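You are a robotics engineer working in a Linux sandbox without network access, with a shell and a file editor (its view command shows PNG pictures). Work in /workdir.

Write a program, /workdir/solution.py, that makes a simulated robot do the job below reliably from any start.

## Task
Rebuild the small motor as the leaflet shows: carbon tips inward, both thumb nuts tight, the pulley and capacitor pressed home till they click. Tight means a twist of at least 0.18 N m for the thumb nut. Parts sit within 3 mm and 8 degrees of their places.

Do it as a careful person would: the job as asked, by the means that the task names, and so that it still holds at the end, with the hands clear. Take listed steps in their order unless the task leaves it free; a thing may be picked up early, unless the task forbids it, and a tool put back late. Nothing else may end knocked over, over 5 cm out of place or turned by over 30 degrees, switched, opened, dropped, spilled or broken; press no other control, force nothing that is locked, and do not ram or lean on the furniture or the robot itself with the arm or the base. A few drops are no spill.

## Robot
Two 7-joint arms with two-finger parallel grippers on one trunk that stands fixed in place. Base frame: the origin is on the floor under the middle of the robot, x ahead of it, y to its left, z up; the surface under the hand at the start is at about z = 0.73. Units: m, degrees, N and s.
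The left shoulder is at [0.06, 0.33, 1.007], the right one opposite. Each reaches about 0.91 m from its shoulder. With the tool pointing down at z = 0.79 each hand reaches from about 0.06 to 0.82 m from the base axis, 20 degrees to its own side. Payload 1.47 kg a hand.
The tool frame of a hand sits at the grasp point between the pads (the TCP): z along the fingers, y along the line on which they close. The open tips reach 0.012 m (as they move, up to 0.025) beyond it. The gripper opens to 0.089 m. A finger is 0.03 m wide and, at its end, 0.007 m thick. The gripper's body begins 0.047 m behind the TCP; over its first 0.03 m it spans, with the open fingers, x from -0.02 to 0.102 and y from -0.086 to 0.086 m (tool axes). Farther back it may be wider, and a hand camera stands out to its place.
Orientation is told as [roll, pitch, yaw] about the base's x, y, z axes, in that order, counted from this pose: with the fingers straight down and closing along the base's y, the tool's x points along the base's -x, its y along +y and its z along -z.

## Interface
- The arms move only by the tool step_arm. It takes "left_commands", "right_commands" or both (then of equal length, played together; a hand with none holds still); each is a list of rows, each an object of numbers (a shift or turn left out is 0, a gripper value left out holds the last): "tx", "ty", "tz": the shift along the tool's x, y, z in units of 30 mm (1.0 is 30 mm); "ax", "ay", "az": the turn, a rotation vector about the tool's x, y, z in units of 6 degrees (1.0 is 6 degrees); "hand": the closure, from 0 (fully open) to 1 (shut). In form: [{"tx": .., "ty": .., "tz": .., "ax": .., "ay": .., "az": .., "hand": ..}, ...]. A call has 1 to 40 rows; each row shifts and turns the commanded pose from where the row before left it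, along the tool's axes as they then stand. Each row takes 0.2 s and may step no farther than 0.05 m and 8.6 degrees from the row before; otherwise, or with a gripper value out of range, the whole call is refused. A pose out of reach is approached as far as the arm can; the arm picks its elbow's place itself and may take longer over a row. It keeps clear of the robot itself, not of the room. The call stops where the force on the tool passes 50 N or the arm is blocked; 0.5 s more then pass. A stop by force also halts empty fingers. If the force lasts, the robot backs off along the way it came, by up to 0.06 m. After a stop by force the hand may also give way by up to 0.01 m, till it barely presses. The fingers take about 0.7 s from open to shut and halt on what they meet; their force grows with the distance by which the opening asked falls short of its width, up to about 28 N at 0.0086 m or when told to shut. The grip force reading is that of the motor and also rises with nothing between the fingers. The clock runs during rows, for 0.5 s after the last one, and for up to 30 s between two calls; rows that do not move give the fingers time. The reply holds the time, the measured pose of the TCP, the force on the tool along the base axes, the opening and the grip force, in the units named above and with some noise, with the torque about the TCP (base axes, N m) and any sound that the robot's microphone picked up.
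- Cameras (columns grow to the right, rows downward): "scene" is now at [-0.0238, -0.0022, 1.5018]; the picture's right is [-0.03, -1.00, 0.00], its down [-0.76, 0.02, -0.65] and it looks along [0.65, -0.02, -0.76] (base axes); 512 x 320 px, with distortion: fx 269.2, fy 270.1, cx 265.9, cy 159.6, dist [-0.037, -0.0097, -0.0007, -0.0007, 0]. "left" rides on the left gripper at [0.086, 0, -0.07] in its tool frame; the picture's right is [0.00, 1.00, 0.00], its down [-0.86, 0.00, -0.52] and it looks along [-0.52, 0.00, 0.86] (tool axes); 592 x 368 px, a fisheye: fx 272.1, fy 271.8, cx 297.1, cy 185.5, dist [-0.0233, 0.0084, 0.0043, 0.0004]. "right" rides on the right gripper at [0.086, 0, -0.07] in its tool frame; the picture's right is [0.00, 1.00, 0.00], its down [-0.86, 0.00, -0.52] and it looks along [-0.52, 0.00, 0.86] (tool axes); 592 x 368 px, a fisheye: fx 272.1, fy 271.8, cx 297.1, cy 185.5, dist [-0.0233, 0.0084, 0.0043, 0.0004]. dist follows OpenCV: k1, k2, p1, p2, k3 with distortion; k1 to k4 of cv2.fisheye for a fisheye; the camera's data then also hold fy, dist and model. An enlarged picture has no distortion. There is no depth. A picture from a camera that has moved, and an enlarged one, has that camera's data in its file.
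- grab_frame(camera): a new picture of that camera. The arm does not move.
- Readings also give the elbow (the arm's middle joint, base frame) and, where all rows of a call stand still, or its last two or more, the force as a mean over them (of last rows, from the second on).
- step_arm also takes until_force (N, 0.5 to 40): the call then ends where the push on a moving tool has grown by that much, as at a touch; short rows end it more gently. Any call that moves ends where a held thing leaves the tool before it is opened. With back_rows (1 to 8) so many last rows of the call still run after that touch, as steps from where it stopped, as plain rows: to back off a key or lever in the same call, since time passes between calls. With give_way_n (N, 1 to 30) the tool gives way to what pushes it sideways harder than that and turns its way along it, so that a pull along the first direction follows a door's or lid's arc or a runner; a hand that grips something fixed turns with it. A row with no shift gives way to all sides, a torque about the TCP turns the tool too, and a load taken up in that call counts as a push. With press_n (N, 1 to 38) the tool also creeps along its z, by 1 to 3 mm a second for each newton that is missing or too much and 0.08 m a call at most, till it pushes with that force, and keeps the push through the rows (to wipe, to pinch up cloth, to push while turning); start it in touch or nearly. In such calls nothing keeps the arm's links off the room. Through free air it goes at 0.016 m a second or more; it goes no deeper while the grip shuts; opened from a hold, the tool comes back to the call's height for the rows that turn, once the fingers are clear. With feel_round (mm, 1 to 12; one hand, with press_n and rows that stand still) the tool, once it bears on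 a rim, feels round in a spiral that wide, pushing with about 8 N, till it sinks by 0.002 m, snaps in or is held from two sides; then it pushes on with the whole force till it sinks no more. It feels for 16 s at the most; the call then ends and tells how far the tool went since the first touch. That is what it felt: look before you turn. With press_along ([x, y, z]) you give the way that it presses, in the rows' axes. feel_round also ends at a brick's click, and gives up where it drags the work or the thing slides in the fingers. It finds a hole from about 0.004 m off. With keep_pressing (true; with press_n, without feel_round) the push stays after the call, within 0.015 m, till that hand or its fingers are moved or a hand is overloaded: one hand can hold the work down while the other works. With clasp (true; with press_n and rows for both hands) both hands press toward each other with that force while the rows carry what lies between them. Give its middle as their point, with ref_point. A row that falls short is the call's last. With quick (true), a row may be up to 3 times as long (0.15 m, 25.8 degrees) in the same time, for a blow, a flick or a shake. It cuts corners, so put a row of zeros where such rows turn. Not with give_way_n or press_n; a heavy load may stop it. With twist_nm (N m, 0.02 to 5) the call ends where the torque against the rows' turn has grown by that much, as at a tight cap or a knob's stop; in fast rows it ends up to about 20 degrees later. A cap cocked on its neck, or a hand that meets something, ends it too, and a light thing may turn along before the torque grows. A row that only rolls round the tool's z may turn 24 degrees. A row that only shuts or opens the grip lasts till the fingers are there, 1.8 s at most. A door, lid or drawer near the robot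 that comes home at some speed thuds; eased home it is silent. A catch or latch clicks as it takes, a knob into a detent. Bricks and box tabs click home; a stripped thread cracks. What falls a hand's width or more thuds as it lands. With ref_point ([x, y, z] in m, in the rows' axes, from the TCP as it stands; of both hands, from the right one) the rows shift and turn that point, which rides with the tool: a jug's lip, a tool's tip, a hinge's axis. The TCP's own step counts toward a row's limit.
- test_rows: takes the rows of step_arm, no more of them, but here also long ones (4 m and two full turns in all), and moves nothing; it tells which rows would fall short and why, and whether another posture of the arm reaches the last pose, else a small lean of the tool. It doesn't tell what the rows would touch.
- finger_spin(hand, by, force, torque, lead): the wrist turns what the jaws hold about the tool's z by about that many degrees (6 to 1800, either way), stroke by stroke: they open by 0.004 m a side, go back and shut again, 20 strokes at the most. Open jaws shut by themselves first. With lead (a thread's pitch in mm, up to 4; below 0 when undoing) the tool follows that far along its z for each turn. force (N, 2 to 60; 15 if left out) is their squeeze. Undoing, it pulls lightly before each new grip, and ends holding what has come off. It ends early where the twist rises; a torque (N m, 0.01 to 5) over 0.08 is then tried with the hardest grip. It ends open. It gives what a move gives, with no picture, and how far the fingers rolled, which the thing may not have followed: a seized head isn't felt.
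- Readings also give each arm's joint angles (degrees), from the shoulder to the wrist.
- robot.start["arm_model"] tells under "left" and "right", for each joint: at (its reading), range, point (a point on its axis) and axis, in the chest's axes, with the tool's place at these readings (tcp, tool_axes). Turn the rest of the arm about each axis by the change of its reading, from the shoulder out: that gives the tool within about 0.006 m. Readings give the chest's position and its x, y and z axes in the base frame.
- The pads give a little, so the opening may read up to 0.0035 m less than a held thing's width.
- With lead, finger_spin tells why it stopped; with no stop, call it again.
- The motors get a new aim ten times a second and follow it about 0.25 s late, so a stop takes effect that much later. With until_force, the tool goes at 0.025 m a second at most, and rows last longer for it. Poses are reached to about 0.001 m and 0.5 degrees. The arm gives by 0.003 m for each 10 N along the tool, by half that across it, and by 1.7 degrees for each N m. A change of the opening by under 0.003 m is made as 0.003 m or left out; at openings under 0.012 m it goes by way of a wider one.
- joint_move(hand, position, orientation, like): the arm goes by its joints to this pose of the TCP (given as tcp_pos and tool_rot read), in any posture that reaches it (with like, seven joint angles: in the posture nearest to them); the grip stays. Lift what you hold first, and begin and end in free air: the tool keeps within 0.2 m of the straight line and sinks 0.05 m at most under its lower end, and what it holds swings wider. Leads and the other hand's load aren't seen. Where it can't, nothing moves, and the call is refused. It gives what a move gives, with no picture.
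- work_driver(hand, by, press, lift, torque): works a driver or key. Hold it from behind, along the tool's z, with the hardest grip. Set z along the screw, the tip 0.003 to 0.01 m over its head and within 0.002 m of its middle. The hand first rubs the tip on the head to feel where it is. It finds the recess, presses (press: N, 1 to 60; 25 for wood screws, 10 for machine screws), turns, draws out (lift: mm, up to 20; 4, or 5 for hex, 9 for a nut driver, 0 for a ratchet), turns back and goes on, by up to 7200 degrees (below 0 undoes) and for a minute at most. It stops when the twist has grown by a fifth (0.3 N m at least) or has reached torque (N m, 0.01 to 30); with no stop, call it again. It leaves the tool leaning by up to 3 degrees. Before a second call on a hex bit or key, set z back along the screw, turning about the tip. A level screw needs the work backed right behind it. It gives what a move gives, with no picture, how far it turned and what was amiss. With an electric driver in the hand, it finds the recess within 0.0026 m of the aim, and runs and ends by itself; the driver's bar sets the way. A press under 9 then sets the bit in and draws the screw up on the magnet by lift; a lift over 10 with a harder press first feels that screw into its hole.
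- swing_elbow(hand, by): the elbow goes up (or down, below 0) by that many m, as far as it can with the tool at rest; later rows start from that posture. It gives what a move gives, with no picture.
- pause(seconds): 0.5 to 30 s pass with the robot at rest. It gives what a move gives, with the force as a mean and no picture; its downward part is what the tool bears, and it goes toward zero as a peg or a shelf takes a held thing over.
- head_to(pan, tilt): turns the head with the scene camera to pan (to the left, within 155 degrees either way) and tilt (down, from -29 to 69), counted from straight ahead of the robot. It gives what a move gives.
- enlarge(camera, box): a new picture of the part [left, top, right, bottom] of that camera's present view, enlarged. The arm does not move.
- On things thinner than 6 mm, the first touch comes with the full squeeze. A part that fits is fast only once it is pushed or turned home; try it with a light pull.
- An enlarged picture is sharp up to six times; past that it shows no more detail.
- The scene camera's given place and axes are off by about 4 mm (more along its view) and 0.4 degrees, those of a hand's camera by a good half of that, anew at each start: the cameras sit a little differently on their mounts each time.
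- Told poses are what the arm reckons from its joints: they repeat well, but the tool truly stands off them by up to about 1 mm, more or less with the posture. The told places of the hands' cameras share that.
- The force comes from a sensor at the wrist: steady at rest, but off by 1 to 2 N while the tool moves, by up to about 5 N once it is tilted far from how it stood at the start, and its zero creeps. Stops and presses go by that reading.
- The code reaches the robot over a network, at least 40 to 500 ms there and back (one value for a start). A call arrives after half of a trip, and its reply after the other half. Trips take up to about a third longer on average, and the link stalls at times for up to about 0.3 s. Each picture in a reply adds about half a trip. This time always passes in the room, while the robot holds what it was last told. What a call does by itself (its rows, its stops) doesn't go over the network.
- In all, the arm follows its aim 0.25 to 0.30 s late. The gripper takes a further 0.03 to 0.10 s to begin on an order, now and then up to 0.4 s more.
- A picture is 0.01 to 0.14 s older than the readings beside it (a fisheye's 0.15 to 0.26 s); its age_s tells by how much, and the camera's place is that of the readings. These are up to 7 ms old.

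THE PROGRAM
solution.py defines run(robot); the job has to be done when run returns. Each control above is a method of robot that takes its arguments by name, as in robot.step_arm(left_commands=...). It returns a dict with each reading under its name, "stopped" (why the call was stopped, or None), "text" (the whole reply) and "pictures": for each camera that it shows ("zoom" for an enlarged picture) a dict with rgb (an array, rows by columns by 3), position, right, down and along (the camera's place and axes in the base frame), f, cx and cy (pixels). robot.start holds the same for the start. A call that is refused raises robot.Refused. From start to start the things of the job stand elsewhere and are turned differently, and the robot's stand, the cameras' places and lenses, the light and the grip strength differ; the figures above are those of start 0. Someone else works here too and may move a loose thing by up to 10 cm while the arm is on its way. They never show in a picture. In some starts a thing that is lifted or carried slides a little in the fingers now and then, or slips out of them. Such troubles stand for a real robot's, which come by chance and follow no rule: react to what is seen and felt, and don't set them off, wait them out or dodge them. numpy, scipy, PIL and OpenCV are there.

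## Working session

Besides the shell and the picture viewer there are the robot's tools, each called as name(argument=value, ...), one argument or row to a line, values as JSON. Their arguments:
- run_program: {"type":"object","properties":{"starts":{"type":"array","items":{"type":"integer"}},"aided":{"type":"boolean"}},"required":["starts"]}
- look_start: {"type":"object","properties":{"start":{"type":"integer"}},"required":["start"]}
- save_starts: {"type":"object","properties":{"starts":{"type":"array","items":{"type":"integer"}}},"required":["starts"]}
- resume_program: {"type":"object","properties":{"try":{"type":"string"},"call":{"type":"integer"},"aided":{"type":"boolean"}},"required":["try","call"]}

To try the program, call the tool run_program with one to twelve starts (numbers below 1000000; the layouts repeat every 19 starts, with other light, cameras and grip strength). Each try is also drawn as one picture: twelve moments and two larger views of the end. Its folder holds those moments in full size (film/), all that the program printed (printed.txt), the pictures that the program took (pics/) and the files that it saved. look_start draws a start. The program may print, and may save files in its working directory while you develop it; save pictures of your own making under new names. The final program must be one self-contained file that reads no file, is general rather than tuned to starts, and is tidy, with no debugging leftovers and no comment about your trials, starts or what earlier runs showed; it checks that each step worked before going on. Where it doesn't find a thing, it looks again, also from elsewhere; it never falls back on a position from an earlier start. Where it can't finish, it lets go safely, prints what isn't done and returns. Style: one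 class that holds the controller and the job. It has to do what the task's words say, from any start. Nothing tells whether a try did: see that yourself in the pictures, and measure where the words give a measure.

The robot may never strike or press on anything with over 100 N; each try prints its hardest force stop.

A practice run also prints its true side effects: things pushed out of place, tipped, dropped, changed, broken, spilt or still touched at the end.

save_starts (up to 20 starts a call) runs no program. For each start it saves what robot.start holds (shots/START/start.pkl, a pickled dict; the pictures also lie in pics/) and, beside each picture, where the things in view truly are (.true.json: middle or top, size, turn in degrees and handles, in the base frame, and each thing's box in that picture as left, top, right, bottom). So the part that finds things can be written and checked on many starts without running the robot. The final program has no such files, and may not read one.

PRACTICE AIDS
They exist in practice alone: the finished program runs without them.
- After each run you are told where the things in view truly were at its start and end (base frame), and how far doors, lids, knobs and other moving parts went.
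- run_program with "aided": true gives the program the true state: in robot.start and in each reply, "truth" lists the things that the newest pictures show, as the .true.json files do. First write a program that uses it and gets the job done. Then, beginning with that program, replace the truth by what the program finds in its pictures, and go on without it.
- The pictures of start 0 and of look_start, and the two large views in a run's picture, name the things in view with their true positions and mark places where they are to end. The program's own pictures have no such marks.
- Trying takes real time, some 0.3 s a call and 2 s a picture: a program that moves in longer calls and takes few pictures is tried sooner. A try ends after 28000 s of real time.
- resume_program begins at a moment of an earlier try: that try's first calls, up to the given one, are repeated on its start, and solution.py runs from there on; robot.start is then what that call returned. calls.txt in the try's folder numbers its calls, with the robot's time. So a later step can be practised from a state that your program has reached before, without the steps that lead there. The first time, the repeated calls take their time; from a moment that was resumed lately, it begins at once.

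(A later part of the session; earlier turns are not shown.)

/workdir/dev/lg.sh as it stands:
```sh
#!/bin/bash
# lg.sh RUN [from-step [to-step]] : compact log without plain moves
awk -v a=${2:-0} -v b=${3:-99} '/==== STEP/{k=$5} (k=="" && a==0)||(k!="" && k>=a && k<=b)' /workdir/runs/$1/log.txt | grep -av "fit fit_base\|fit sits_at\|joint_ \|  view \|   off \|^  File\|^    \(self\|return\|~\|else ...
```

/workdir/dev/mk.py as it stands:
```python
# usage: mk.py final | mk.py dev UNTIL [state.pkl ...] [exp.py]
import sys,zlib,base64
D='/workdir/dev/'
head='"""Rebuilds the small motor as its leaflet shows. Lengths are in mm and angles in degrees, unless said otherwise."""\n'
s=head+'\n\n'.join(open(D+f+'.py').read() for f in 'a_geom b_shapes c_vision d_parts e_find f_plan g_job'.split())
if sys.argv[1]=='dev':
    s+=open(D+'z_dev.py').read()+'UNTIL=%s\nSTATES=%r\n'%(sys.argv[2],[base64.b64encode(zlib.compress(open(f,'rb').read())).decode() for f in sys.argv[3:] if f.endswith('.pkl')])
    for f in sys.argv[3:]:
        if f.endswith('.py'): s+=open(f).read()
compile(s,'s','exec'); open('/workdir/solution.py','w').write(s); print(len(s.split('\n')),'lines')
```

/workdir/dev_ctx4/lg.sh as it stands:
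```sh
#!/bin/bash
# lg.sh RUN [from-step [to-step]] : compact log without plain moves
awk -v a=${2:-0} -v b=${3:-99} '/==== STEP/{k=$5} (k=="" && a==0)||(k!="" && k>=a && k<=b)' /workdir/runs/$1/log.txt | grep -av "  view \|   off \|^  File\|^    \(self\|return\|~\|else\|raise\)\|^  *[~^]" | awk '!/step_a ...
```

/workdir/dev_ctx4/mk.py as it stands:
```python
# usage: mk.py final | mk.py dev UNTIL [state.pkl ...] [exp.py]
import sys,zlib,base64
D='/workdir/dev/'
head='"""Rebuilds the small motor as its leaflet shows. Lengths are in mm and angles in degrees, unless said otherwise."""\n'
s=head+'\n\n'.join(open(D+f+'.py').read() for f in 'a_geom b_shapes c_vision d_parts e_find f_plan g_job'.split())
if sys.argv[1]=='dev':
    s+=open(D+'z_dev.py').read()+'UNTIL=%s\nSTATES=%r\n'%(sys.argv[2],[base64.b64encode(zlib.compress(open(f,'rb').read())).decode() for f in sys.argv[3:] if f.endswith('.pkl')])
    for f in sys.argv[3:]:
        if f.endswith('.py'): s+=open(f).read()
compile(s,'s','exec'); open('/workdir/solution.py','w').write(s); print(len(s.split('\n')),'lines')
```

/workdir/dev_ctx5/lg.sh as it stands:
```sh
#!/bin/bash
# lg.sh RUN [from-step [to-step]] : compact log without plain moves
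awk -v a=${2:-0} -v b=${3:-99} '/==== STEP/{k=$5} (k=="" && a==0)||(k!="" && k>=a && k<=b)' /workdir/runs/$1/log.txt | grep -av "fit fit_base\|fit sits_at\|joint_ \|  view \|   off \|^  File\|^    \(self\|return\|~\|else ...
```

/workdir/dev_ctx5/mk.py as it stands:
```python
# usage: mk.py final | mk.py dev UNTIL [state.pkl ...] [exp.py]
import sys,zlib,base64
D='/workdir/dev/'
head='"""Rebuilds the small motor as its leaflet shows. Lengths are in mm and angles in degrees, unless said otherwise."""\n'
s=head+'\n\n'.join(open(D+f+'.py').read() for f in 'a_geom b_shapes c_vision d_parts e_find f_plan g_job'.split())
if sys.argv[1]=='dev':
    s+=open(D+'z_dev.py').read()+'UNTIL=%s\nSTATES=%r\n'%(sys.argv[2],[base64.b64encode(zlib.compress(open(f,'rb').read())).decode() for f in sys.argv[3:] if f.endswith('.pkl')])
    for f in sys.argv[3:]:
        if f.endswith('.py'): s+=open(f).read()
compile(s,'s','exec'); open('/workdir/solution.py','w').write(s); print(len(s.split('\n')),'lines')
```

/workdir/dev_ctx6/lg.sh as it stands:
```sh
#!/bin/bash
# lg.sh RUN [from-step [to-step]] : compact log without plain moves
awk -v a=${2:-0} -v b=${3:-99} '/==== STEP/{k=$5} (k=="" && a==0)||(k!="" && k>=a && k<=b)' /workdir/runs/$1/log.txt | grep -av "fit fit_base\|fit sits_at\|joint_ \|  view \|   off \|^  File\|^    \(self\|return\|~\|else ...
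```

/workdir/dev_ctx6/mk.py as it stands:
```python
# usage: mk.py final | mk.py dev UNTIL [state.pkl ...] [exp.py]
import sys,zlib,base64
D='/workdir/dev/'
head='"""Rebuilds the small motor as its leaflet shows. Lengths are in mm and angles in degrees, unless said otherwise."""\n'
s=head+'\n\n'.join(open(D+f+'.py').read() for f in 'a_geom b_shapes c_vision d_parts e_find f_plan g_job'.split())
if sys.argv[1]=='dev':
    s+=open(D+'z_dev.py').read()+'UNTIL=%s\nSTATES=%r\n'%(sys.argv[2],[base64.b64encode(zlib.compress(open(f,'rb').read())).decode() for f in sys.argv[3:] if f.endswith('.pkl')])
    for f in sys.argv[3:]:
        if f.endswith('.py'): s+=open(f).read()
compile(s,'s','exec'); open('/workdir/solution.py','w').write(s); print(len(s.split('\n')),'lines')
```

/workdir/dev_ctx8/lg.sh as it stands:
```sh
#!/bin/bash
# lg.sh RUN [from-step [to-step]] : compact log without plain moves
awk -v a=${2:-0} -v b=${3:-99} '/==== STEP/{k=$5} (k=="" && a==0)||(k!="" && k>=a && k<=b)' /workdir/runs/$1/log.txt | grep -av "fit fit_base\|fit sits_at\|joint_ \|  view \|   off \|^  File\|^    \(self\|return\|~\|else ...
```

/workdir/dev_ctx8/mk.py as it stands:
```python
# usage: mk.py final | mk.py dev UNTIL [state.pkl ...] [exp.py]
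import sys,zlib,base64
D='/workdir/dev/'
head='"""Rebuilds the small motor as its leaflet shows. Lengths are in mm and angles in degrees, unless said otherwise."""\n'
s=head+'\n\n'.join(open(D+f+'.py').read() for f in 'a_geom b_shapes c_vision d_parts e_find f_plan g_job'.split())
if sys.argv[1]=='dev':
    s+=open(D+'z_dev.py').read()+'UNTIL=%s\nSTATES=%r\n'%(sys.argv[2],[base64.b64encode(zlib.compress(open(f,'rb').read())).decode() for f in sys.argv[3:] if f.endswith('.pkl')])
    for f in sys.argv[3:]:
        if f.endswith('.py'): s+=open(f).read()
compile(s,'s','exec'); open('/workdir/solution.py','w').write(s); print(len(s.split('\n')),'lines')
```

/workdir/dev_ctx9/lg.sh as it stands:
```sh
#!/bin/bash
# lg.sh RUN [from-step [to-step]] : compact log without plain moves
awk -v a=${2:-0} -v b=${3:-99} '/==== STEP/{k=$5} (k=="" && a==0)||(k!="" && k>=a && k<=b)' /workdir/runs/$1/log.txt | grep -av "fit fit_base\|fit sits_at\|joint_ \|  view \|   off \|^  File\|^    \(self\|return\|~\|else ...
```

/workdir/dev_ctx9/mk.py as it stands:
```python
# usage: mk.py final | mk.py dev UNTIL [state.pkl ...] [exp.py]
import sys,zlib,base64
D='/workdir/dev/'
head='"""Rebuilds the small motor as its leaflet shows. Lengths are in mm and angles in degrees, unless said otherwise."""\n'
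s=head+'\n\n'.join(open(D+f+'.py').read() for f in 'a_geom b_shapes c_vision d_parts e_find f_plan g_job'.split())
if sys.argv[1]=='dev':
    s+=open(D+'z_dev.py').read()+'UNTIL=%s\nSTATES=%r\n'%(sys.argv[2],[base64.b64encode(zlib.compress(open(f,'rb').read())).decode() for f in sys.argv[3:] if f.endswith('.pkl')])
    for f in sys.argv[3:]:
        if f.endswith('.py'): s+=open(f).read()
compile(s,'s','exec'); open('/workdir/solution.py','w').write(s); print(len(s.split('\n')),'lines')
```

```bash
cd /workdir && W=220 dev/lg.sh 026_start81 16 18 | head -60; grep -a -B4 -A12 "finger l" runs/026_start81/log.txt | cut -c1-170 | head -30
```

```text
[362 0] ==== STEP 16 nut call 362 
[365 992] note nut sc1.13 [697.6 -107. 747.2] z[0. -0. 1.] ERR[0.6 -0. 0.2] tilt 0.0/0
[365 992] spots [567. 46. 730.] [727. 331. 739.] [622. -439. 730.]
[367 1004] note nut sc1.09 [697.9 -107.4 747.2] z[-0. 0. 1.] ERR[0.9 -0.4 0.2] tilt 0.0/0
[367 1004] plan nut 17.5 right w 25.6 [5. 0. 30.] yaw-154 lean15 roll0 c0.1 l0.0 | yaw-150 lean15 roll0 c17.0 l0.0 STAGE
[369 1009] step_a r 9 {'until_force': 6} [693.2 -110.1 768.8] F [-0.5 0. -0.3]  w34.7 
[372 1018] step_a r 16 {'until_force': 4} [563.8 43.8 759.9] F [-0.8 0. 0.2]  w25.7 stopped in row 16 (right hand): FORCE
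[377 1030] note nut sc1.19 [567.1 44.5 737.8] z[-0. 0. 1.] ERR[-0.9 -0.5 -0.2] tilt 0.0/0
[379 1037] note nut sc1.19 [567.5 44. 737.8] z[-0. -0. 1.] ERR[-0.5 -1. -0.2] tilt 0.0/0
[379 1037] plan nut 11.9 left w 25.6 [2. 0. 34.] yaw-210 lean6 roll-0 c0.0 l0.0 | yaw-240 lean6 roll0 c2.2 l0.0 
[381 1041] step_a l 9 {'until_force': 6} [565.9 44.6 764.1] F [-0.1 0.3 -0.3]  w33.9 
[385 1045] held sup0.92 sc1.14
[385 1045] sight nut [0.4 0.8 0.3] [-0.1 0.8 -0. ] ERR[-0.2 -0.9 -0.2] tilt 1.0/0
[387 1051] step_a l 4 {'until_force': 8} [703.9 10.1 909.4] F [-0.5 0.4 -0.4]  w25.4 
[389 1055] step_a l 12 {'until_force': 6} [704.6 10.3 899.3] F [-0.1 0.6 0. ]  w25.0 stopped in row 12 (left hand): FORCE
[389 1055] SHORT 6.3 gate 9.6 end -2.0 dF [0.3 0. 0.2]
[390 1117] finger l 0 {'by': 1800, 'force': 15, 'torque': 0.3, 'lead': 1.0} [704.7 10.9 897.8] F [-0.2 0.3 0.1]  w37.8 fingers rolled: 1030.0 strokes: 7 1030.0
[393 1178] finger l 0 {'by': 1800, 'force': 15, 'torque': 0.3, 'lead': 1.0} [704.2 10.4 892.9] F [0.2 0.7 0. ]  w37.8 fingers rolled: 900.0 strokes: 6 900.0
[396 1215] finger l 0 {'by': 1800, 'force': 15, 'torque': 0.3, 'lead': 1.0} [703.7 10.3 893.5] F [0. 0.4 0.2]  w37.8 fingers rolled: 279.0 strokes: 4 stopped: the twist at the wrist rose to the torque asked for 279.0
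[398 1218] ==== STEP 17 capacitor call 398 
[400 1224] note capacitor sc1.26 [862.3 342.8 742.3] z[0.8 -0.6 0. ] 
[400 1224] spots [622. -439. 730.] [727. 331. 739.] [567. 51. 730.]
[402 1240] note capacitor sc1.28 [862.4 344.2 742.3] z[0.8 -0.6 0. ] 
[402 1240] plan capacitor 12.1 left w 24 [18. 0. 2.] yaw-217 lean30 roll0 c1.9 l0.0 | yaw-90 lean30 roll0 c9.5 l0.0 STAGE
[404 1244] step_a l 9 {'until_force': 6} [847.9 355.8 759.5] F [-0.7 0.6 -0.1]  w33.9 
[407 1257] step_a l 16 {'until_force': 4} [727.4 312.7 770. ] F [0. 0.4 0.8]  w25.0 stopped in row 16 (left hand): FORCE
[411 1264] note capacitor sc1.21 [724.1 329.9 751.6] z[0. 1. 0.] 
[413 1272] note capacitor sc1.22 [724.2 330.7 751.6] z[0. 1. 0.] 
[413 1272] plan capacitor 3.1 left w 24 [19. 0. 35.] yaw-90 lean-15 roll0 c0.7 l0.0 | yaw-150 lean75 roll-0 c2.1 l0.0 
[415 1276] step_a l 9 {'until_force': 6} [723.8 345.2 770.3] F [-0.2 0.6 -0.2]  w32.8 
[419 1283] held sup0.97 sc1.09
[419 1283] sight capacitor [-1. -0.1 -0.2] [0. -0.4 0. ] 
[421 1291] step_a l 27 {'until_force': 8} [646.3 -15.8 792.3] F [0. 0.5 -1. ]  w24.6 
[425 1297] step_a l 12 {'until_force': 6} [645.8 -16.3 784. ] F [-0.2 0.4 0.2]  w24.6 stopped in row 10 (left hand): FORCE
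[425 1297] SHORT 5.4 gate 9.0 end -2.0 dF [0.1 0.2 1. ]
[426 1299] step_a l 10 {'press_n': 30, 'press_along': [-0.9690157314068695, -0.003879691868542562, 0.246968541067511]} [646.3 -16.5 776.9] F [-14.7 5.6 29.4]  w24.6 heard: snap
[428 1304] ==== STEP 18 pulley call 428 
[432 1319] note pulley sc1.15 [708.8 -352.2 741.5] z[-0.02 -0.19 0.98] 
[434 1326] note pulley sc1.10 [709. -352. 741.2] z[-0.02 -0.18 0.98] 
[434 1326] plan pulley 1.6 right w 30 [0. 0. 32.] yaw84 lean20 roll0 c1.0 l0.0 | yaw-150 lean30 roll-0 c0.3 l0.0 
[436 1330] step_a r 9 {'until_force': 6} [708.6 -356.2 763.2] F [-0.7 0.1 -0.4]  w38.6 
[440 1338] held sup0.93 sc1.21
[440 1338] sight pulley [-0.5 1.4 -0.1] [0.1 0.3 0.1] 
[443 1345] step_a r 12 {'until_force': 6} [705.8 51.7 903.5] F [-0.6 -0.3 3.2]  w27.7 
[443 1345] SHORT 2.3 gate 16.5 end -2.0 dF [0.2 -0.2 3.8]
[444 1348] step_a r 10 {'press_n': 30, 'press_along': [-0.49577064060586995, -0.002744544745877128, 0.8684491576294683]} [706.7 52.7 901.6] F [-8.2 -7.5 29.3]  w27.7 heard: snap
[388 1052]   step_a l 2  [704.1  10.2 908.6] F [-0.4  0.6 -0.2] M [-0.1  -0.06 -0.01] w25.4 
[389 1055]   step_a l 12 {'until_force': 6} [704.6  10.3 899.3] F [-0.1  0.6  0. ] M [-0.1  -0.03 -0.01] w25.0  stopped in row 12 (left hand): FORCE
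[389 1055]      off [0.4 0.  8.3] [ 0.3 -0.1 -0.5]
[389 1055]     SHORT 6.3 gate 9.6 end -2.0 dF [0.3 0.  0.2]
[390 1117]   finger l 0 {'by': 1800, 'force': 15, 'torque': 0.3, 'lead': 1.0} [704.7  10.9 897.8] F [-0.2  0.3  0.1] M [-0.08 -0.04 -0.01] w37.8  fingers rolled: 1030.0 s
[391 1118]   step_a l 1  [704.7  10.9 897.7] F [-0.2  0.3  0.2] M [-0.08 -0.04 -0.02] w33.9 
[392 1119]   step_a l 2  [703.2   9.  895. ] F [-0.4  0.7 -0.4] M [-0.13 -0.07 -0.02] w33.9 
[392 1119]      off [-0.  -0.2  0.9] [-0.3 -0.  -0.2]
[393 1178]   finger l 0 {'by': 1800, 'force': 15, 'torque': 0.3, 'lead': 1.0} [704.2  10.4 892.9] F [0.2 0.7 0. ] M [-0.13  0.02 -0.02] w37.8  fingers rolled: 900.0 strok
[394 1179]   step_a l 1  [704.2  10.4 892.9] F [0.2 0.6 0.2] M [-0.13  0.03 -0.02] w33.9 
[395 1180]   step_a l 2  [702.9   9.2 893.3] F [-0.3  0.5  0.2] M [-0.09 -0.07 -0.01] w33.9 
[396 1215]   finger l 0 {'by': 1800, 'force': 15, 'torque': 0.3, 'lead': 1.0} [703.7  10.3 893.5] F [0.  0.4 0.2] M [-0.09  0.   -0.01] w37.8  fingers rolled: 279.0 strok
[397 1216]   step_a l 1  [703.7  10.3 893.4] F [-0.1  0.5  0.4] M [-0.1  -0.01 -0.01] w33.9 
[398 1218]   step_a l 4  [700.1  11.9 928.4] F [-0.1  0.6  0.3] M [-0.11 -0.02 -0.02] w33.9 
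[398 1218] ==== STEP 17 capacitor call 398 
[399 1224]   step_a l 22  [675.4 447.8 930.8] F [ 0.1  0.6 -0.5] M [-0.07 -0.01  0.  ] w33.9 
[400 1224]   view left [400. 124. 520. 244.] inspect
[400 1224]     note capacitor sc1.26 [862.3 342.8 742.3] z[ 0.8 -0.6  0. ] 
[400 1224]     spots [ 622. -439.  730.] [727. 331. 739.] [567.  51. 730.]
[400 1224]     plan capacitor 13.6 left w 24 [18.  0.  2.] yaw-217 lean30 roll0 c3.4 l0.0 | yaw-90 lean30 roll0 c9.5 l0.0 STAGE
[401 1240]   step_a l 26  [847.9 354.  795.1] F [-0.4  0.4 -0.2] M [-0.08 -0.06 -0.02] w33.9 
[402 1240]   view left [232. 153. 363. 283.] close_up
[402 1240]     note capacitor sc1.28 [862.4 344.2 742.3] z[ 0.8 -0.6  0. ] 
[402 1240]     plan capacitor 12.1 left w 24 [18.  0.  2.] yaw-217 lean30 roll0 c1.9 l0.0 | yaw-90 lean30 roll0 c9.5 l0.0 STAGE
```

View /workdir/runs/026_start81/film.png

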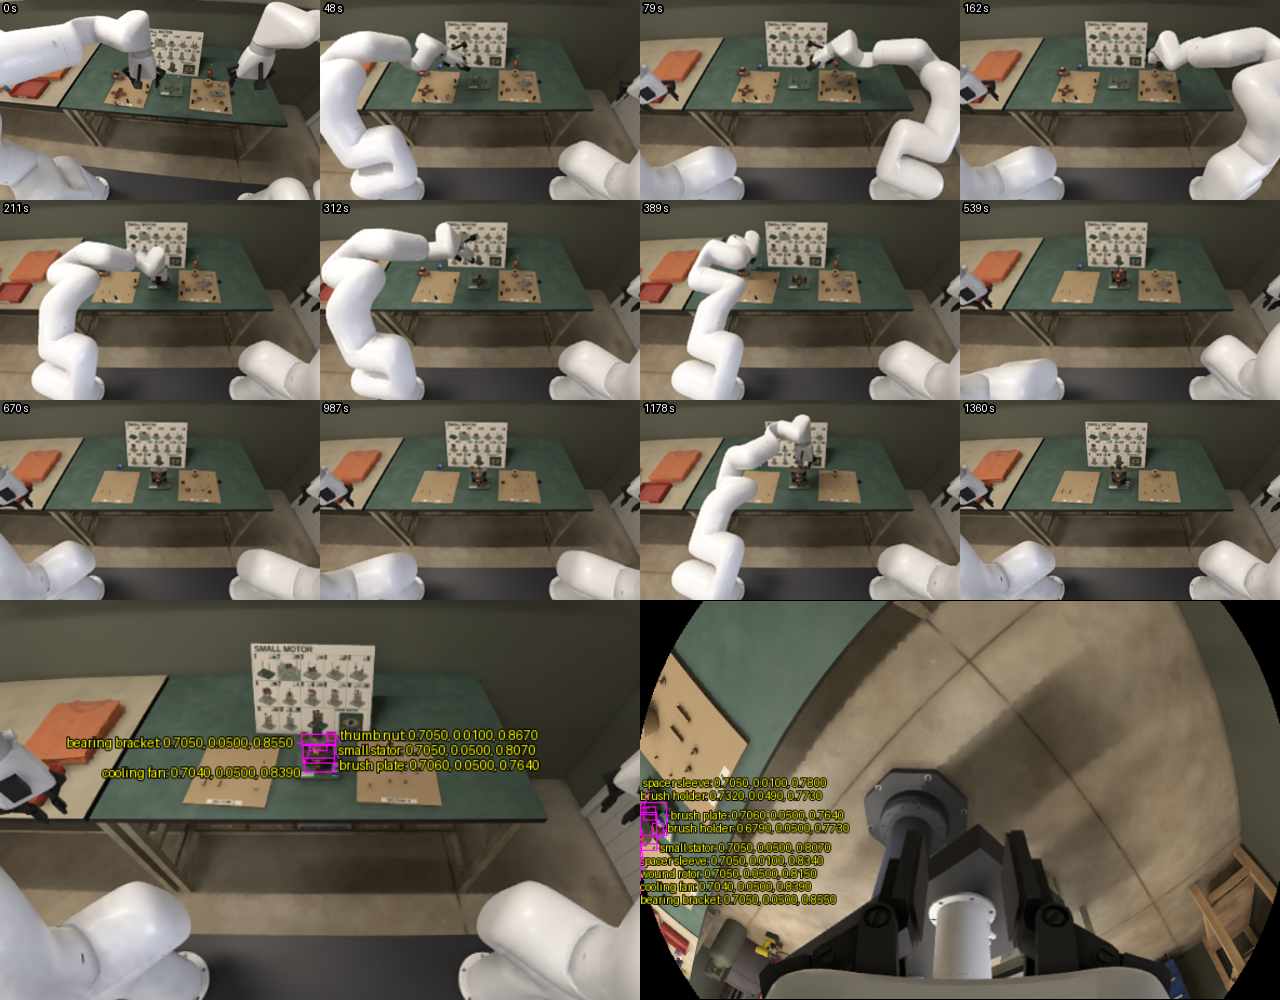

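```bash
cd /workdir && python dev/mk.py dev 19
```

```text
2261 lines
```

run_program(
  starts=[87,88,89,92],
  aided=true,
)

```text
start 87: the program ran to its end; ended at 1471 s after 493 calls; force stops 0; side effects: none; picture: runs/027_start87/film.png
truly, at the start (base frame, m): ball bearing middle [0.399, 0.301, 0.741], turned -146.0 degrees; ball bearing middle [0.47, -0.17, 0.746], turned -90.0 degrees; brush plate middle [0.49, 0.32, 0.751], turned -90.0 degrees; brush holder middle [0.491, 0.174, 0.747], turned -114.0 degrees; brush holder middle [0.461, 0.108, 0.738], turned 128.0 degrees; spacer sleeve middle [0.446, 0.241, 0.754], turned -150.0 degrees; spacer sleeve middle [0.376, 0.239, 0.745], turned -134.0 degrees; spacer sleeve middle [0.499, -0.346, 0.754], turned 99.0 degrees; spacer sleeve middle [0.484, -0.112, 0.745], turned -106.0 degrees; small stator middle [0.626, 0.285, 0.762], turned -60.0 degrees; wound rotor middle [0.704, -0.19, 0.8], turned 14.0 degrees; cooling fan middle [0.63, -0.335, 0.748], turned -90.0 degrees; bearing bracket middle [0.514, -0.26, 0.755], turned -90.0 degrees; washer middle [0.492, -0.235, 0.748], turned -92.0 degrees; washer middle [0.493, -0.285, 0.748], turned -90.0 degrees; thumb nut middle [0.516, -0.157, 0.747], turned -16.0 degrees
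truly, at the end (base frame, m): ball bearing middle [0.555, 0.0, 0.861], turned -166.0 degrees; ball bearing middle [0.555, 0.0, 0.748], turned -44.0 degrees; brush plate middle [0.555, 0.0, 0.764], turned -90.0 degrees; brush holder middle [0.582, 0.0, 0.773], turned -90.0 degrees; brush holder middle [0.529, 0.0, 0.773], turned 90.0 degrees; spacer sleeve middle [0.555, -0.04, 0.78], turned 146.0 degrees; spacer sleeve middle [0.554, -0.04, 0.834], turned 121.0 degrees; spacer sleeve middle [0.555, 0.04, 0.834], turned -171.0 degrees; spacer sleeve middle [0.555, 0.04, 0.78], turned -95.0 degrees; small stator middle [0.555, 0.0, 0.807], turned -90.0 degrees; wound rotor middle [0.555, 0.0, 0.815], turned 31.0 degrees; cooling fan middle [0.555, 0.0, 0.839], turned -31.0 degrees; bearing bracket middle [0.554, 0.0, 0.855], turned 89.0 degrees; washer middle [0.555, 0.04, 0.858], turned 44.0 degrees; washer middle [0.554, -0.04, 0.858], turned -36.0 degrees; thumb nut middle [0.555, 0.04, 0.867], turned -52.0 degrees
[43] the bearing does not lie as it did
[305] the washer has slid too far in the fingers
[455] joint_move was refused: it found no way there; nothing moved
[459] joint_move was refused: it found no way there; nothing moved
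built 19 t 1471.0 calls 493 cpu 322

start 88: the program ran to its end; ended at 1386 s after 440 calls; force stops 0; side effects: none; picture: runs/027_start88/film.png
truly, at the start (base frame, m): ball bearing middle [0.559, 0.204, 0.734], turned -19.0 degrees; ball bearing middle [0.522, -0.073, 0.743], turned -19.0 degrees; brush plate middle [0.567, 0.423, 0.751], turned -89.0 degrees; brush holder middle [0.667, 0.363, 0.747], turned 43.0 degrees; brush holder middle [0.487, 0.238, 0.747], turned -12.0 degrees; spacer sleeve middle [0.488, 0.362, 0.754], turned -56.0 degrees; spacer sleeve middle [0.604, 0.211, 0.745], turned -70.0 degrees; spacer sleeve middle [0.555, -0.178, 0.754], turned 178.0 degrees; spacer sleeve middle [0.699, -0.081, 0.754], turned 65.0 degrees; small stator middle [0.711, 0.465, 0.762], turned 95.0 degrees; wound rotor middle [0.767, -0.303, 0.8], turned 10.0 degrees; cooling fan middle [0.73, -0.235, 0.748], turned -90.0 degrees; bearing bracket middle [0.643, -0.161, 0.752], turned -102.0 degrees; washer middle [0.593, -0.135, 0.748], turned -90.0 degrees; washer middle [0.593, -0.185, 0.748], turned -90.0 degrees; thumb nut middle [0.547, -0.135, 0.747], turned -90.0 degrees
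truly, at the end (base frame, m): ball bearing middle [0.655, 0.1, 0.861], turned 51.0 degrees; ball bearing middle [0.654, 0.1, 0.748], turned -27.0 degrees; brush plate middle [0.655, 0.1, 0.764], turned -90.0 degrees; brush holder middle [0.628, 0.1, 0.773], turned 90.0 degrees; brush holder middle [0.682, 0.1, 0.773], turned -90.0 degrees; spacer sleeve middle [0.655, 0.14, 0.834], turned -128.0 degrees; spacer sleeve middle [0.655, 0.06, 0.78], turned -83.0 degrees; spacer sleeve middle [0.655, 0.139, 0.78], turned -150.0 degrees; spacer sleeve middle [0.655, 0.06, 0.834], turned 116.0 degrees; small stator middle [0.655, 0.1, 0.807], turned -90.0 degrees; wound rotor middle [0.654, 0.1, 0.815], turned 41.0 degrees; cooling fan middle [0.654, 0.1, 0.839], turned -90.0 degrees; bearing bracket middle [0.654, 0.1, 0.855], turned -90.0 degrees; washer middle [0.655, 0.06, 0.858], turned 23.0 degrees; washer middle [0.655, 0.14, 0.858], turned -68.0 degrees; thumb nut middle [0.655, 0.14, 0.867], turned -153.0 degrees
built 19 t 1385.5 calls 440 cpu 239

start 89: the program ran to its end; ended at 1298 s after 441 calls; force stops 0; side effects: none; picture: runs/027_start89/film.png
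truly, at the start (base frame, m): ball bearing middle [0.635, 0.187, 0.743], turned -177.0 degrees; ball bearing middle [0.52, -0.22, 0.746], turned -90.0 degrees; brush plate middle [0.54, 0.27, 0.751], turned -90.0 degrees; brush holder middle [0.473, 0.064, 0.738], turned 124.0 degrees; brush holder middle [0.459, 0.245, 0.747], turned 12.0 degrees; spacer sleeve middle [0.595, 0.086, 0.754], turned 6.0 degrees; spacer sleeve middle [0.46, 0.144, 0.754], turned -43.0 degrees; spacer sleeve middle [0.602, -0.235, 0.754], turned -176.0 degrees; spacer sleeve middle [0.527, -0.161, 0.736], turned -8.0 degrees; small stator middle [0.722, 0.248, 0.762], turned 103.0 degrees; wound rotor middle [0.692, -0.454, 0.8], turned -7.0 degrees; cooling fan middle [0.68, -0.385, 0.748], turned -90.0 degrees; bearing bracket middle [0.61, -0.316, 0.753], turned 96.0 degrees; washer middle [0.543, -0.285, 0.748], turned -90.0 degrees; washer middle [0.543, -0.335, 0.748], turned -90.0 degrees; thumb nut middle [0.478, -0.321, 0.747], turned 108.0 degrees
truly, at the end (base frame, m): ball bearing middle [0.605, -0.05, 0.861], turned 166.0 degrees; ball bearing middle [0.605, -0.05, 0.748], turned -41.0 degrees; brush plate middle [0.605, -0.05, 0.764], turned -90.0 degrees; brush holder middle [0.578, -0.049, 0.773], turned 90.0 degrees; brush holder middle [0.632, -0.049, 0.773], turned -90.0 degrees; spacer sleeve middle [0.605, -0.011, 0.78], turned 6.0 degrees; spacer sleeve middle [0.606, -0.09, 0.78], turned -78.0 degrees; spacer sleeve middle [0.605, -0.01, 0.834], turned -117.0 degrees; spacer sleeve middle [0.605, -0.09, 0.834], turned 23.0 degrees; small stator middle [0.605, -0.05, 0.807], turned 90.0 degrees; wound rotor middle [0.605, -0.05, 0.815], turned 40.0 degrees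; cooling fan middle [0.605, -0.05, 0.839], turned -31.0 degrees; bearing bracket middle [0.605, -0.05, 0.855], turned -90.0 degrees; washer middle [0.605, -0.09, 0.858], turned 67.0 degrees; washer middle [0.605, -0.01, 0.858], turned 65.0 degrees; thumb nut middle [0.605, -0.09, 0.867], turned 123.0 degrees
[217] joint_move was refused: it found no way there; nothing moved
[220] joint_move was refused: it found no way there; nothing moved
[411] the base is not where it was
built 19 t 1297.6 calls 441 cpu 285

start 92: the program ran to its end; ended at 1447 s after 445 calls; force stops 0; side effects: none; picture: runs/027_start92/film.png
truly, at the start (base frame, m): ball bearing middle [0.387, 0.258, 0.734], turned 4.0 degrees; ball bearing middle [0.574, -0.105, 0.743], turned -179.0 degrees; brush plate middle [0.49, 0.37, 0.751], turned -90.0 degrees; brush holder middle [0.567, 0.425, 0.747], turned -171.0 degrees; brush holder middle [0.41, 0.395, 0.747], turned -161.0 degrees; spacer sleeve middle [0.559, 0.348, 0.754], turned 91.0 degrees; spacer sleeve middle [0.495, 0.466, 0.736], turned 178.0 degrees; spacer sleeve middle [0.419, -0.23, 0.754], turned 153.0 degrees; spacer sleeve middle [0.385, -0.303, 0.745], turned 161.0 degrees; small stator middle [0.633, 0.417, 0.762], turned -97.0 degrees; wound rotor middle [0.685, -0.118, 0.809], turned -72.0 degrees; cooling fan middle [0.636, -0.289, 0.748], turned -90.0 degrees; bearing bracket middle [0.532, -0.267, 0.754], turned -72.0 degrees; washer middle [0.499, -0.189, 0.748], turned -90.0 degrees; washer middle [0.5, -0.239, 0.75], turned -90.0 degrees; thumb nut middle [0.428, -0.118, 0.747], turned 53.0 degrees
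truly, at the end (base frame, m): ball bearing middle [0.555, 0.05, 0.861], turned -10.0 degrees; ball bearing middle [0.555, 0.05, 0.748], turned -135.0 degrees; brush plate middle [0.555, 0.049, 0.764], turned -90.0 degrees; brush holder middle [0.581, 0.05, 0.773], turned -90.0 degrees; brush holder middle [0.528, 0.049, 0.773], turned 90.0 degrees; spacer sleeve middle [0.554, 0.09, 0.78], turned 90.0 degrees; spacer sleeve middle [0.555, 0.009, 0.834], turned 97.0 degrees; spacer sleeve middle [0.555, 0.09, 0.834], turned -130.0 degrees; spacer sleeve middle [0.555, 0.01, 0.78], turned 113.0 degrees; small stator middle [0.555, 0.05, 0.807], turned 90.0 degrees; wound rotor middle [0.555, 0.05, 0.815], turned -41.0 degrees; cooling fan middle [0.555, 0.05, 0.839], turned -30.0 degrees; bearing bracket middle [0.555, 0.05, 0.855], turned 90.0 degrees; washer middle [0.554, 0.09, 0.858], turned 45.0 degrees; washer middle [0.554, 0.01, 0.858], turned -114.0 degrees; thumb nut middle [0.555, 0.09, 0.867], turned 27.0 degrees
[299] the washer is not where it was
built 19 t 1446.5 calls 445 cpu 291
```

```bash
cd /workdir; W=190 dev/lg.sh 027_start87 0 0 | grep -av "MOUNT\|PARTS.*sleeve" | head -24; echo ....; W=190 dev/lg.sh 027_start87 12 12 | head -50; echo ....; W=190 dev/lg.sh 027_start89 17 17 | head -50
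```

```text
[6 25] head_to {'pan': 0, 'tilt': 52} []
[36 94] ==== STEP 0 bearing call 36 
[39 135] note bearing sc1.22 [396. 293.3 749.9] z[-0.48 -0.01 0.88] ERR[-3. -7.7 8.9] tilt 28.8/28
[39 135] spots [556. 491. 730.] [416. 1. 730.] [551. -494. 730.]
[43 156] follow sc0.57 sup0.40
[43 156] !!!! SETBACK the bearing does not lie as it did
[43 156] ==== STEP 0 bearing call 43 recover
[50 160] PARTS 5s bearing 1.11 [374 286 734] up1.0; bearing 0.93 [469 -171 746] up1.0; washer 0.75 [491 -286 748] up1.0; washer 0.71 [415 -216 740] up1.0;
[50 160] ==== STEP 0 bearing call 50 
[52 173] note bearing sc1.13 [470.3 -168.7 746.2] z[0. -0. -1.] ERR[0.3 1.3 0.2] tilt 180.0/0
[54 180] note bearing sc1.25 [470.8 -169.4 746.2] z[-0. 0. -1.] ERR[0.8 0.6 0.2] tilt 180.0/0
[54 180] plan bearing 7.7 left w 30 [8. 0. 31.] yaw-226 lean45 roll-0 c1.4 l0.0 | yaw-180 lean45 roll0 c2.7 l2.7 
[56 185] step_a l 9 {'until_force': 6} [465. -163.5 772.3] F [-0.1 -0.1 0. ]  w38.4 
[60 190] held sup0.99 sc1.21
[60 190] sight bearing [0.3 -1. 0.7] [-0. 0.2 -0. ] ERR[0.2 1.2 -0.6] tilt 179.7/0
[62 198] step_a l 25 {'until_force': 8} [545.6 0.1 784.5] F [0. 0.2 0.2]  w28.8 
[66 203] step_a l 5 {'until_force': 6} [546.8 -0.1 777.4] F [-0.7 0.1 1.9]  w28.8 
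[66 203] SHORT 3.3 gate 4.0 end 2.7 dF [-0.4 -0.2 1.7]
[75 219] SITS True 2 ERR[0.2 0.8 -0.4] tilt 180.0/0
....
[292 694] ==== STEP 12 washer call 292 
[294 703] note washer sc1.19 [488.1 -286.5 747.6] z[-0. 0. 1.] ERR[-1.9 -1.5 -0.4] tilt 0.0/0
[296 708] note washer sc1.18 [488.3 -285.2 747.6] z[-0. -0. 1.] ERR[-1.7 -0.2 -0.4] tilt 0.0/0
[296 708] plan washer 4.5 right w 20 [0. 0. 24.] yaw-240 lean-0 roll-0 c1.5 l0.0 | yaw-90 lean-0 roll-0 c1.2 l2.1 
[298 713] step_a r 9 {'until_force': 6} [488.5 -285. 770.1] F [0.5 -0.6 0.3]  w28.4 
[302 721] held sup0.88 sc1.03
[302 721] sight washer [-2.8 -1.4 3. ] [0. -1.8 -0. ] ERR[-1.1 -4.8 -3.6] tilt 2.0/2
[305 725] held sup0.94 sc1.08
[305 725] sight washer [-0.3 -1.3 0.5] [0.1 -1.2 -0. ] ERR[-1.3 -1.9 -1.1] tilt 0.6/3
[305 725] !!!! SETBACK the washer has slid too far in the fingers
[305 725] ==== STEP 12 washer call 305 recover
[305 725] spots [416. 1. 730.] [551. -494. 730.] [581. 231. 739.]
[307 735] step_a r 16 {'until_force': 4} [417.4 0.1 755.5] F [0.5 -0.6 0.8]  w18.8 stopped in row 16 (right hand): FORCE
[317 744] PARTS 3s washer 1.25 [417 1 731] up1.0; washer 1.03 [488 -237 748] up1.0;
[317 744] ==== STEP 12 washer call 317 
[319 754] note washer sc1.17 [487.7 -236.5 747.7] z[-0. 0. 1.] ERR[-2.3 -1.5 -0.3] tilt 0.0/0
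[321 760] note washer sc1.19 [487.9 -235.7 747.7] z[-0. -0. 1.] ERR[-2.1 -0.7 -0.3] tilt 0.0/0
[321 760] plan washer 3.1 right w 20 [0. 0. 21.] yaw-225 lean0 roll-0 c0.6 l0.0 | yaw-90 lean-0 roll-0 c2.0 l4.6 
[323 765] step_a r 9 {'until_force': 6} [488.4 -236.4 768.2] F [0.4 -0.4 0.2]  w28.8 
[327 772] held sup0.91 sc1.04
[327 772] sight washer [-0.2 -1.1 -0. ] [-0.2 0.3 0. ] ERR[-0.8 -1.3 -0.5] tilt 0.5/2
[329 775] step_a r 4 {'until_force': 8} [555.7 39.4 896. ] F [0.5 -0.5 0. ]  w20.0 
[333 781] step_a r 9 {'until_force': 6} [555.3 40. 887. ] F [0.2 -1. 0.1]  w20.0 stopped in row 9 (right hand): FORCE
[333 781] SHORT 8.3 gate 11.6 end 4.6 dF [-0.2 -0.4 -0.1]
[335 782] held sup0.95 sc1.08
[335 782] sight washer [0. -1. -0.1] [-0.3 -2.8 -0. ] ERR[-0.7 -1.7 -1.2] tilt 3.1/4
[337 787] step_a r 9 {'until_force': 6} [555. 37.1 883.5] F [0.6 -0.2 0.3]  w20.0 
[337 787] SHORT 4.8 gate 11.6 end 4.6 dF [0.1 0.3 0.1]
[340 790] SITS True 1 ERR[-1.3 0. 0.1] tilt 0.0/0
....
[379 1146] ==== STEP 17 capacitor call 379 
[383 1158] note capacitor sc1.20 [678.6 392.4 742.3] z[0.69 -0.72 0. ] 
[385 1165] note capacitor sc1.20 [679.2 392.1 742.3] z[0.69 -0.73 0. ] 
[385 1165] plan capacitor 4.4 left w 24 [18. 0. 31.] yaw-227 lean-15 roll0 c0.6 l0.0 | yaw-165 lean75 roll0 c3.6 l0.0 
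[387 1169] step_a l 9 {'until_force': 6} [685.5 384.9 759.7] F [1.1 -0.9 0.5]  w31.9 
[391 1178] held sup0.95 sc1.14
[391 1178] sight capacitor [0.5 -0.7 0.4] [-0. -0.3 -0. ] 
[393 1187] step_a l 28 {'until_force': 8} [546.7 -109.7 787.3] F [1.5 -0.4 0. ]  w24.8 
[396 1192] step_a l 12 {'until_force': 6} [545.8 -110.3 779.7] F [1.5 -0.4 1.1]  w24.8 stopped in row 9 (left hand): FORCE
[396 1192] SHORT 7.4 gate 9.0 end -2.0 dF [-0.1 0.1 1. ]
[397 1194] step_a l 10 {'press_n': 30, 'press_along': [-0.9681476403781079, -0.00305889271866229, 0.25036131810972295]} [545.9 -110.7 773.3] F [-11.3 8. 29.7]  w24.8 heard: snap
```

```bash
cd /workdir && for a in "027_start87 451 463" "027_start89 213 224"; do set -- $a; awk -v a=$2 -v b=$3 '{n=substr($1,2)+0} n>=a && n<=b' runs/$1/log.txt | grep -a "step_a\|joint_\|SETBACK\|plan" | cut -c1-200; echo; done; W=190 dev/lg.sh 027_start92 12 12 | head -14
```

```text
[451 1364]   step_a l 9 {'until_force': 6} [595.2 218.5 769.6] F [0.2 0.9 0.1] M [-0.15 -0.01  0.04] w33.6 
[452 1366]   step_a l 1  [595.2 218.5 769.5] F [ 0.1  1.  -0.1] M [-0.15 -0.01  0.04] w24.4 
[453 1372]   step_a l 26  [445.3 -88.8 930.4] F [-0.1  0.1  0.3] M [ 0.01  0.04 -0.02] w24.4 [  39    6   10  129 -128   22  139]
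[454 1375]   step_a l 13  [ 484.1  149.1 1002.8] F [ 0.4  0.5 -0.5] M [-0.07  0.03 -0.03] w24.4 
[455 1376]   joint_ l 0 {'position': [0.48396828361848343, 0.14921504912066488, 1.0026432156716638], 'orientation': [0.0, 0.0, 156.88972990601005], 'like': [23.110270093989975, -2.6997465662268567, 0.
[455 1376] !!!! SETBACK joint_move was refused: it found no way there; nothing moved
[457 1380]   step_a l 15  [443.9 -87.6 929.8] F [-0.2 -0.2  0.1] M [0.02 0.01 0.01] w24.4 [  -2    9   52  131 -128   26  135]
[458 1388]   step_a l 27  [ 330.2  580.4 1011.4] F [ 0.3  0.3 -0.2] M [-0.05  0.02 -0.01] w24.4 
[459 1390]   joint_ l 0 {'position': [0.33, 0.58, 1.01], 'orientation': [0.0, 0.0, -137.20344480566905], 'like': [-42.796555194330935, -20.945297235020348, 0.0, 129.91288551123063, 0.0, 71.03241172378
[459 1390] !!!! SETBACK joint_move was refused: it found no way there; nothing moved
[461 1396]   step_a l 25  [444.2 -87.5 930.5] F [-0.3  0.3  0.4] M [ 0.02  0.03 -0.03] w24.4 

[213 522]   step_a r 2  [ 527.7 -154.3  793.6] F [0.2 0.3 0.2] M [-0.01  0.04  0.01] w22.9 
[214 525]   step_a r 9 {'until_force': 6} [ 528.1 -154.7  760.1] F [0.4 0.4 0.2] M [-0.03  0.06  0.01] w22.9 
[215 526]   step_a r 1  [ 528.1 -154.5  760. ] F [0.5 0.4 0.1] M [-0.03  0.08  0.  ] w13.2 
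[216 531]   step_a r 25  [ 588.3 -191.1  915.8] F [-0.1  1.2 -0.3] M [ 0.08 -0.02 -0.07] w13.2 [  10    9   -8  138  123   54 -151]
[217 535]   step_a r 16  [ 535.7 -201.  1003.8] F [0.2 0.5 0. ] M [-0.03  0.02  0.02] w12.8 
[217 535] !!!! SETBACK joint_move was refused: it found no way there; nothing moved
[219 540]   step_a r 18  [ 588.7 -192.1  914.7] F [-0.1  1.3 -0.4] M [ 0.09 -0.03 -0.09] w12.8 [  10    9   -9  138  123   55 -151]
[220 545]   step_a r 23  [ 329.7 -579.8 1010.3] F [ 0.2  0.2 -0.2] M [0.   0.03 0.02] w12.8 
[220 545] !!!! SETBACK joint_move was refused: it found no way there; nothing moved
[222 550]   step_a r 25  [ 588.8 -191.9  915.3] F [ 0.1  1.7 -0.2] M [ 0.06  0.   -0.11] w12.8 [  13    9  -12  138  124   55 -151]

[274 742] ==== STEP 12 washer call 274 
[277 756] note washer sc1.18 [497.9 -189.7 748.2] z[-0. 0. 1.] ERR[-1.1 -0.7 0.2] tilt 0.0/0
[279 763] note washer sc1.11 [497.8 -190.2 748.2] z[0. 0. 1.] ERR[-1.2 -1.2 0.2] tilt 0.0/0
[282 775] note washer sc1.16 [499.8 -189.8 748.2] z[0. -0. 1.] ERR[0.8 -0.8 0.2] tilt 0.0/0
[282 775] plan washer 4.6 right w 20 [0. 0. 24.] yaw-225 lean-0 roll-0 c1.5 l0.0 | yaw-90 lean-0 roll-0 c1.4 l2.1 
[284 780] step_a r 8 {'until_force': 6} [500.4 -189.4 771.2] F [0.3 0.4 -0.1]  w28.3 
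[288 787] held sup0.90 sc1.03
[288 787] sight washer [-1.4 0.8 -0.1] [0.1 0.4 0. ] ERR[1.3 -0.6 0.6] tilt 0.2/1
[290 791] step_a r 4 {'until_force': 8} [555.5 91.2 899.4] F [0.7 0.1 0.3]  w19.9 
[294 798] step_a r 11 {'until_force': 6} [554.8 90.8 882.8] F [0.4 0.2 0. ]  w19.9 
[294 798] SHORT 1.4 gate 11.6 end 2.1 dF [-0.1 0.1 0.1]
[297 801] SITS True 1 ERR[0.8 -0.5 0.3] tilt 0.1/0
```

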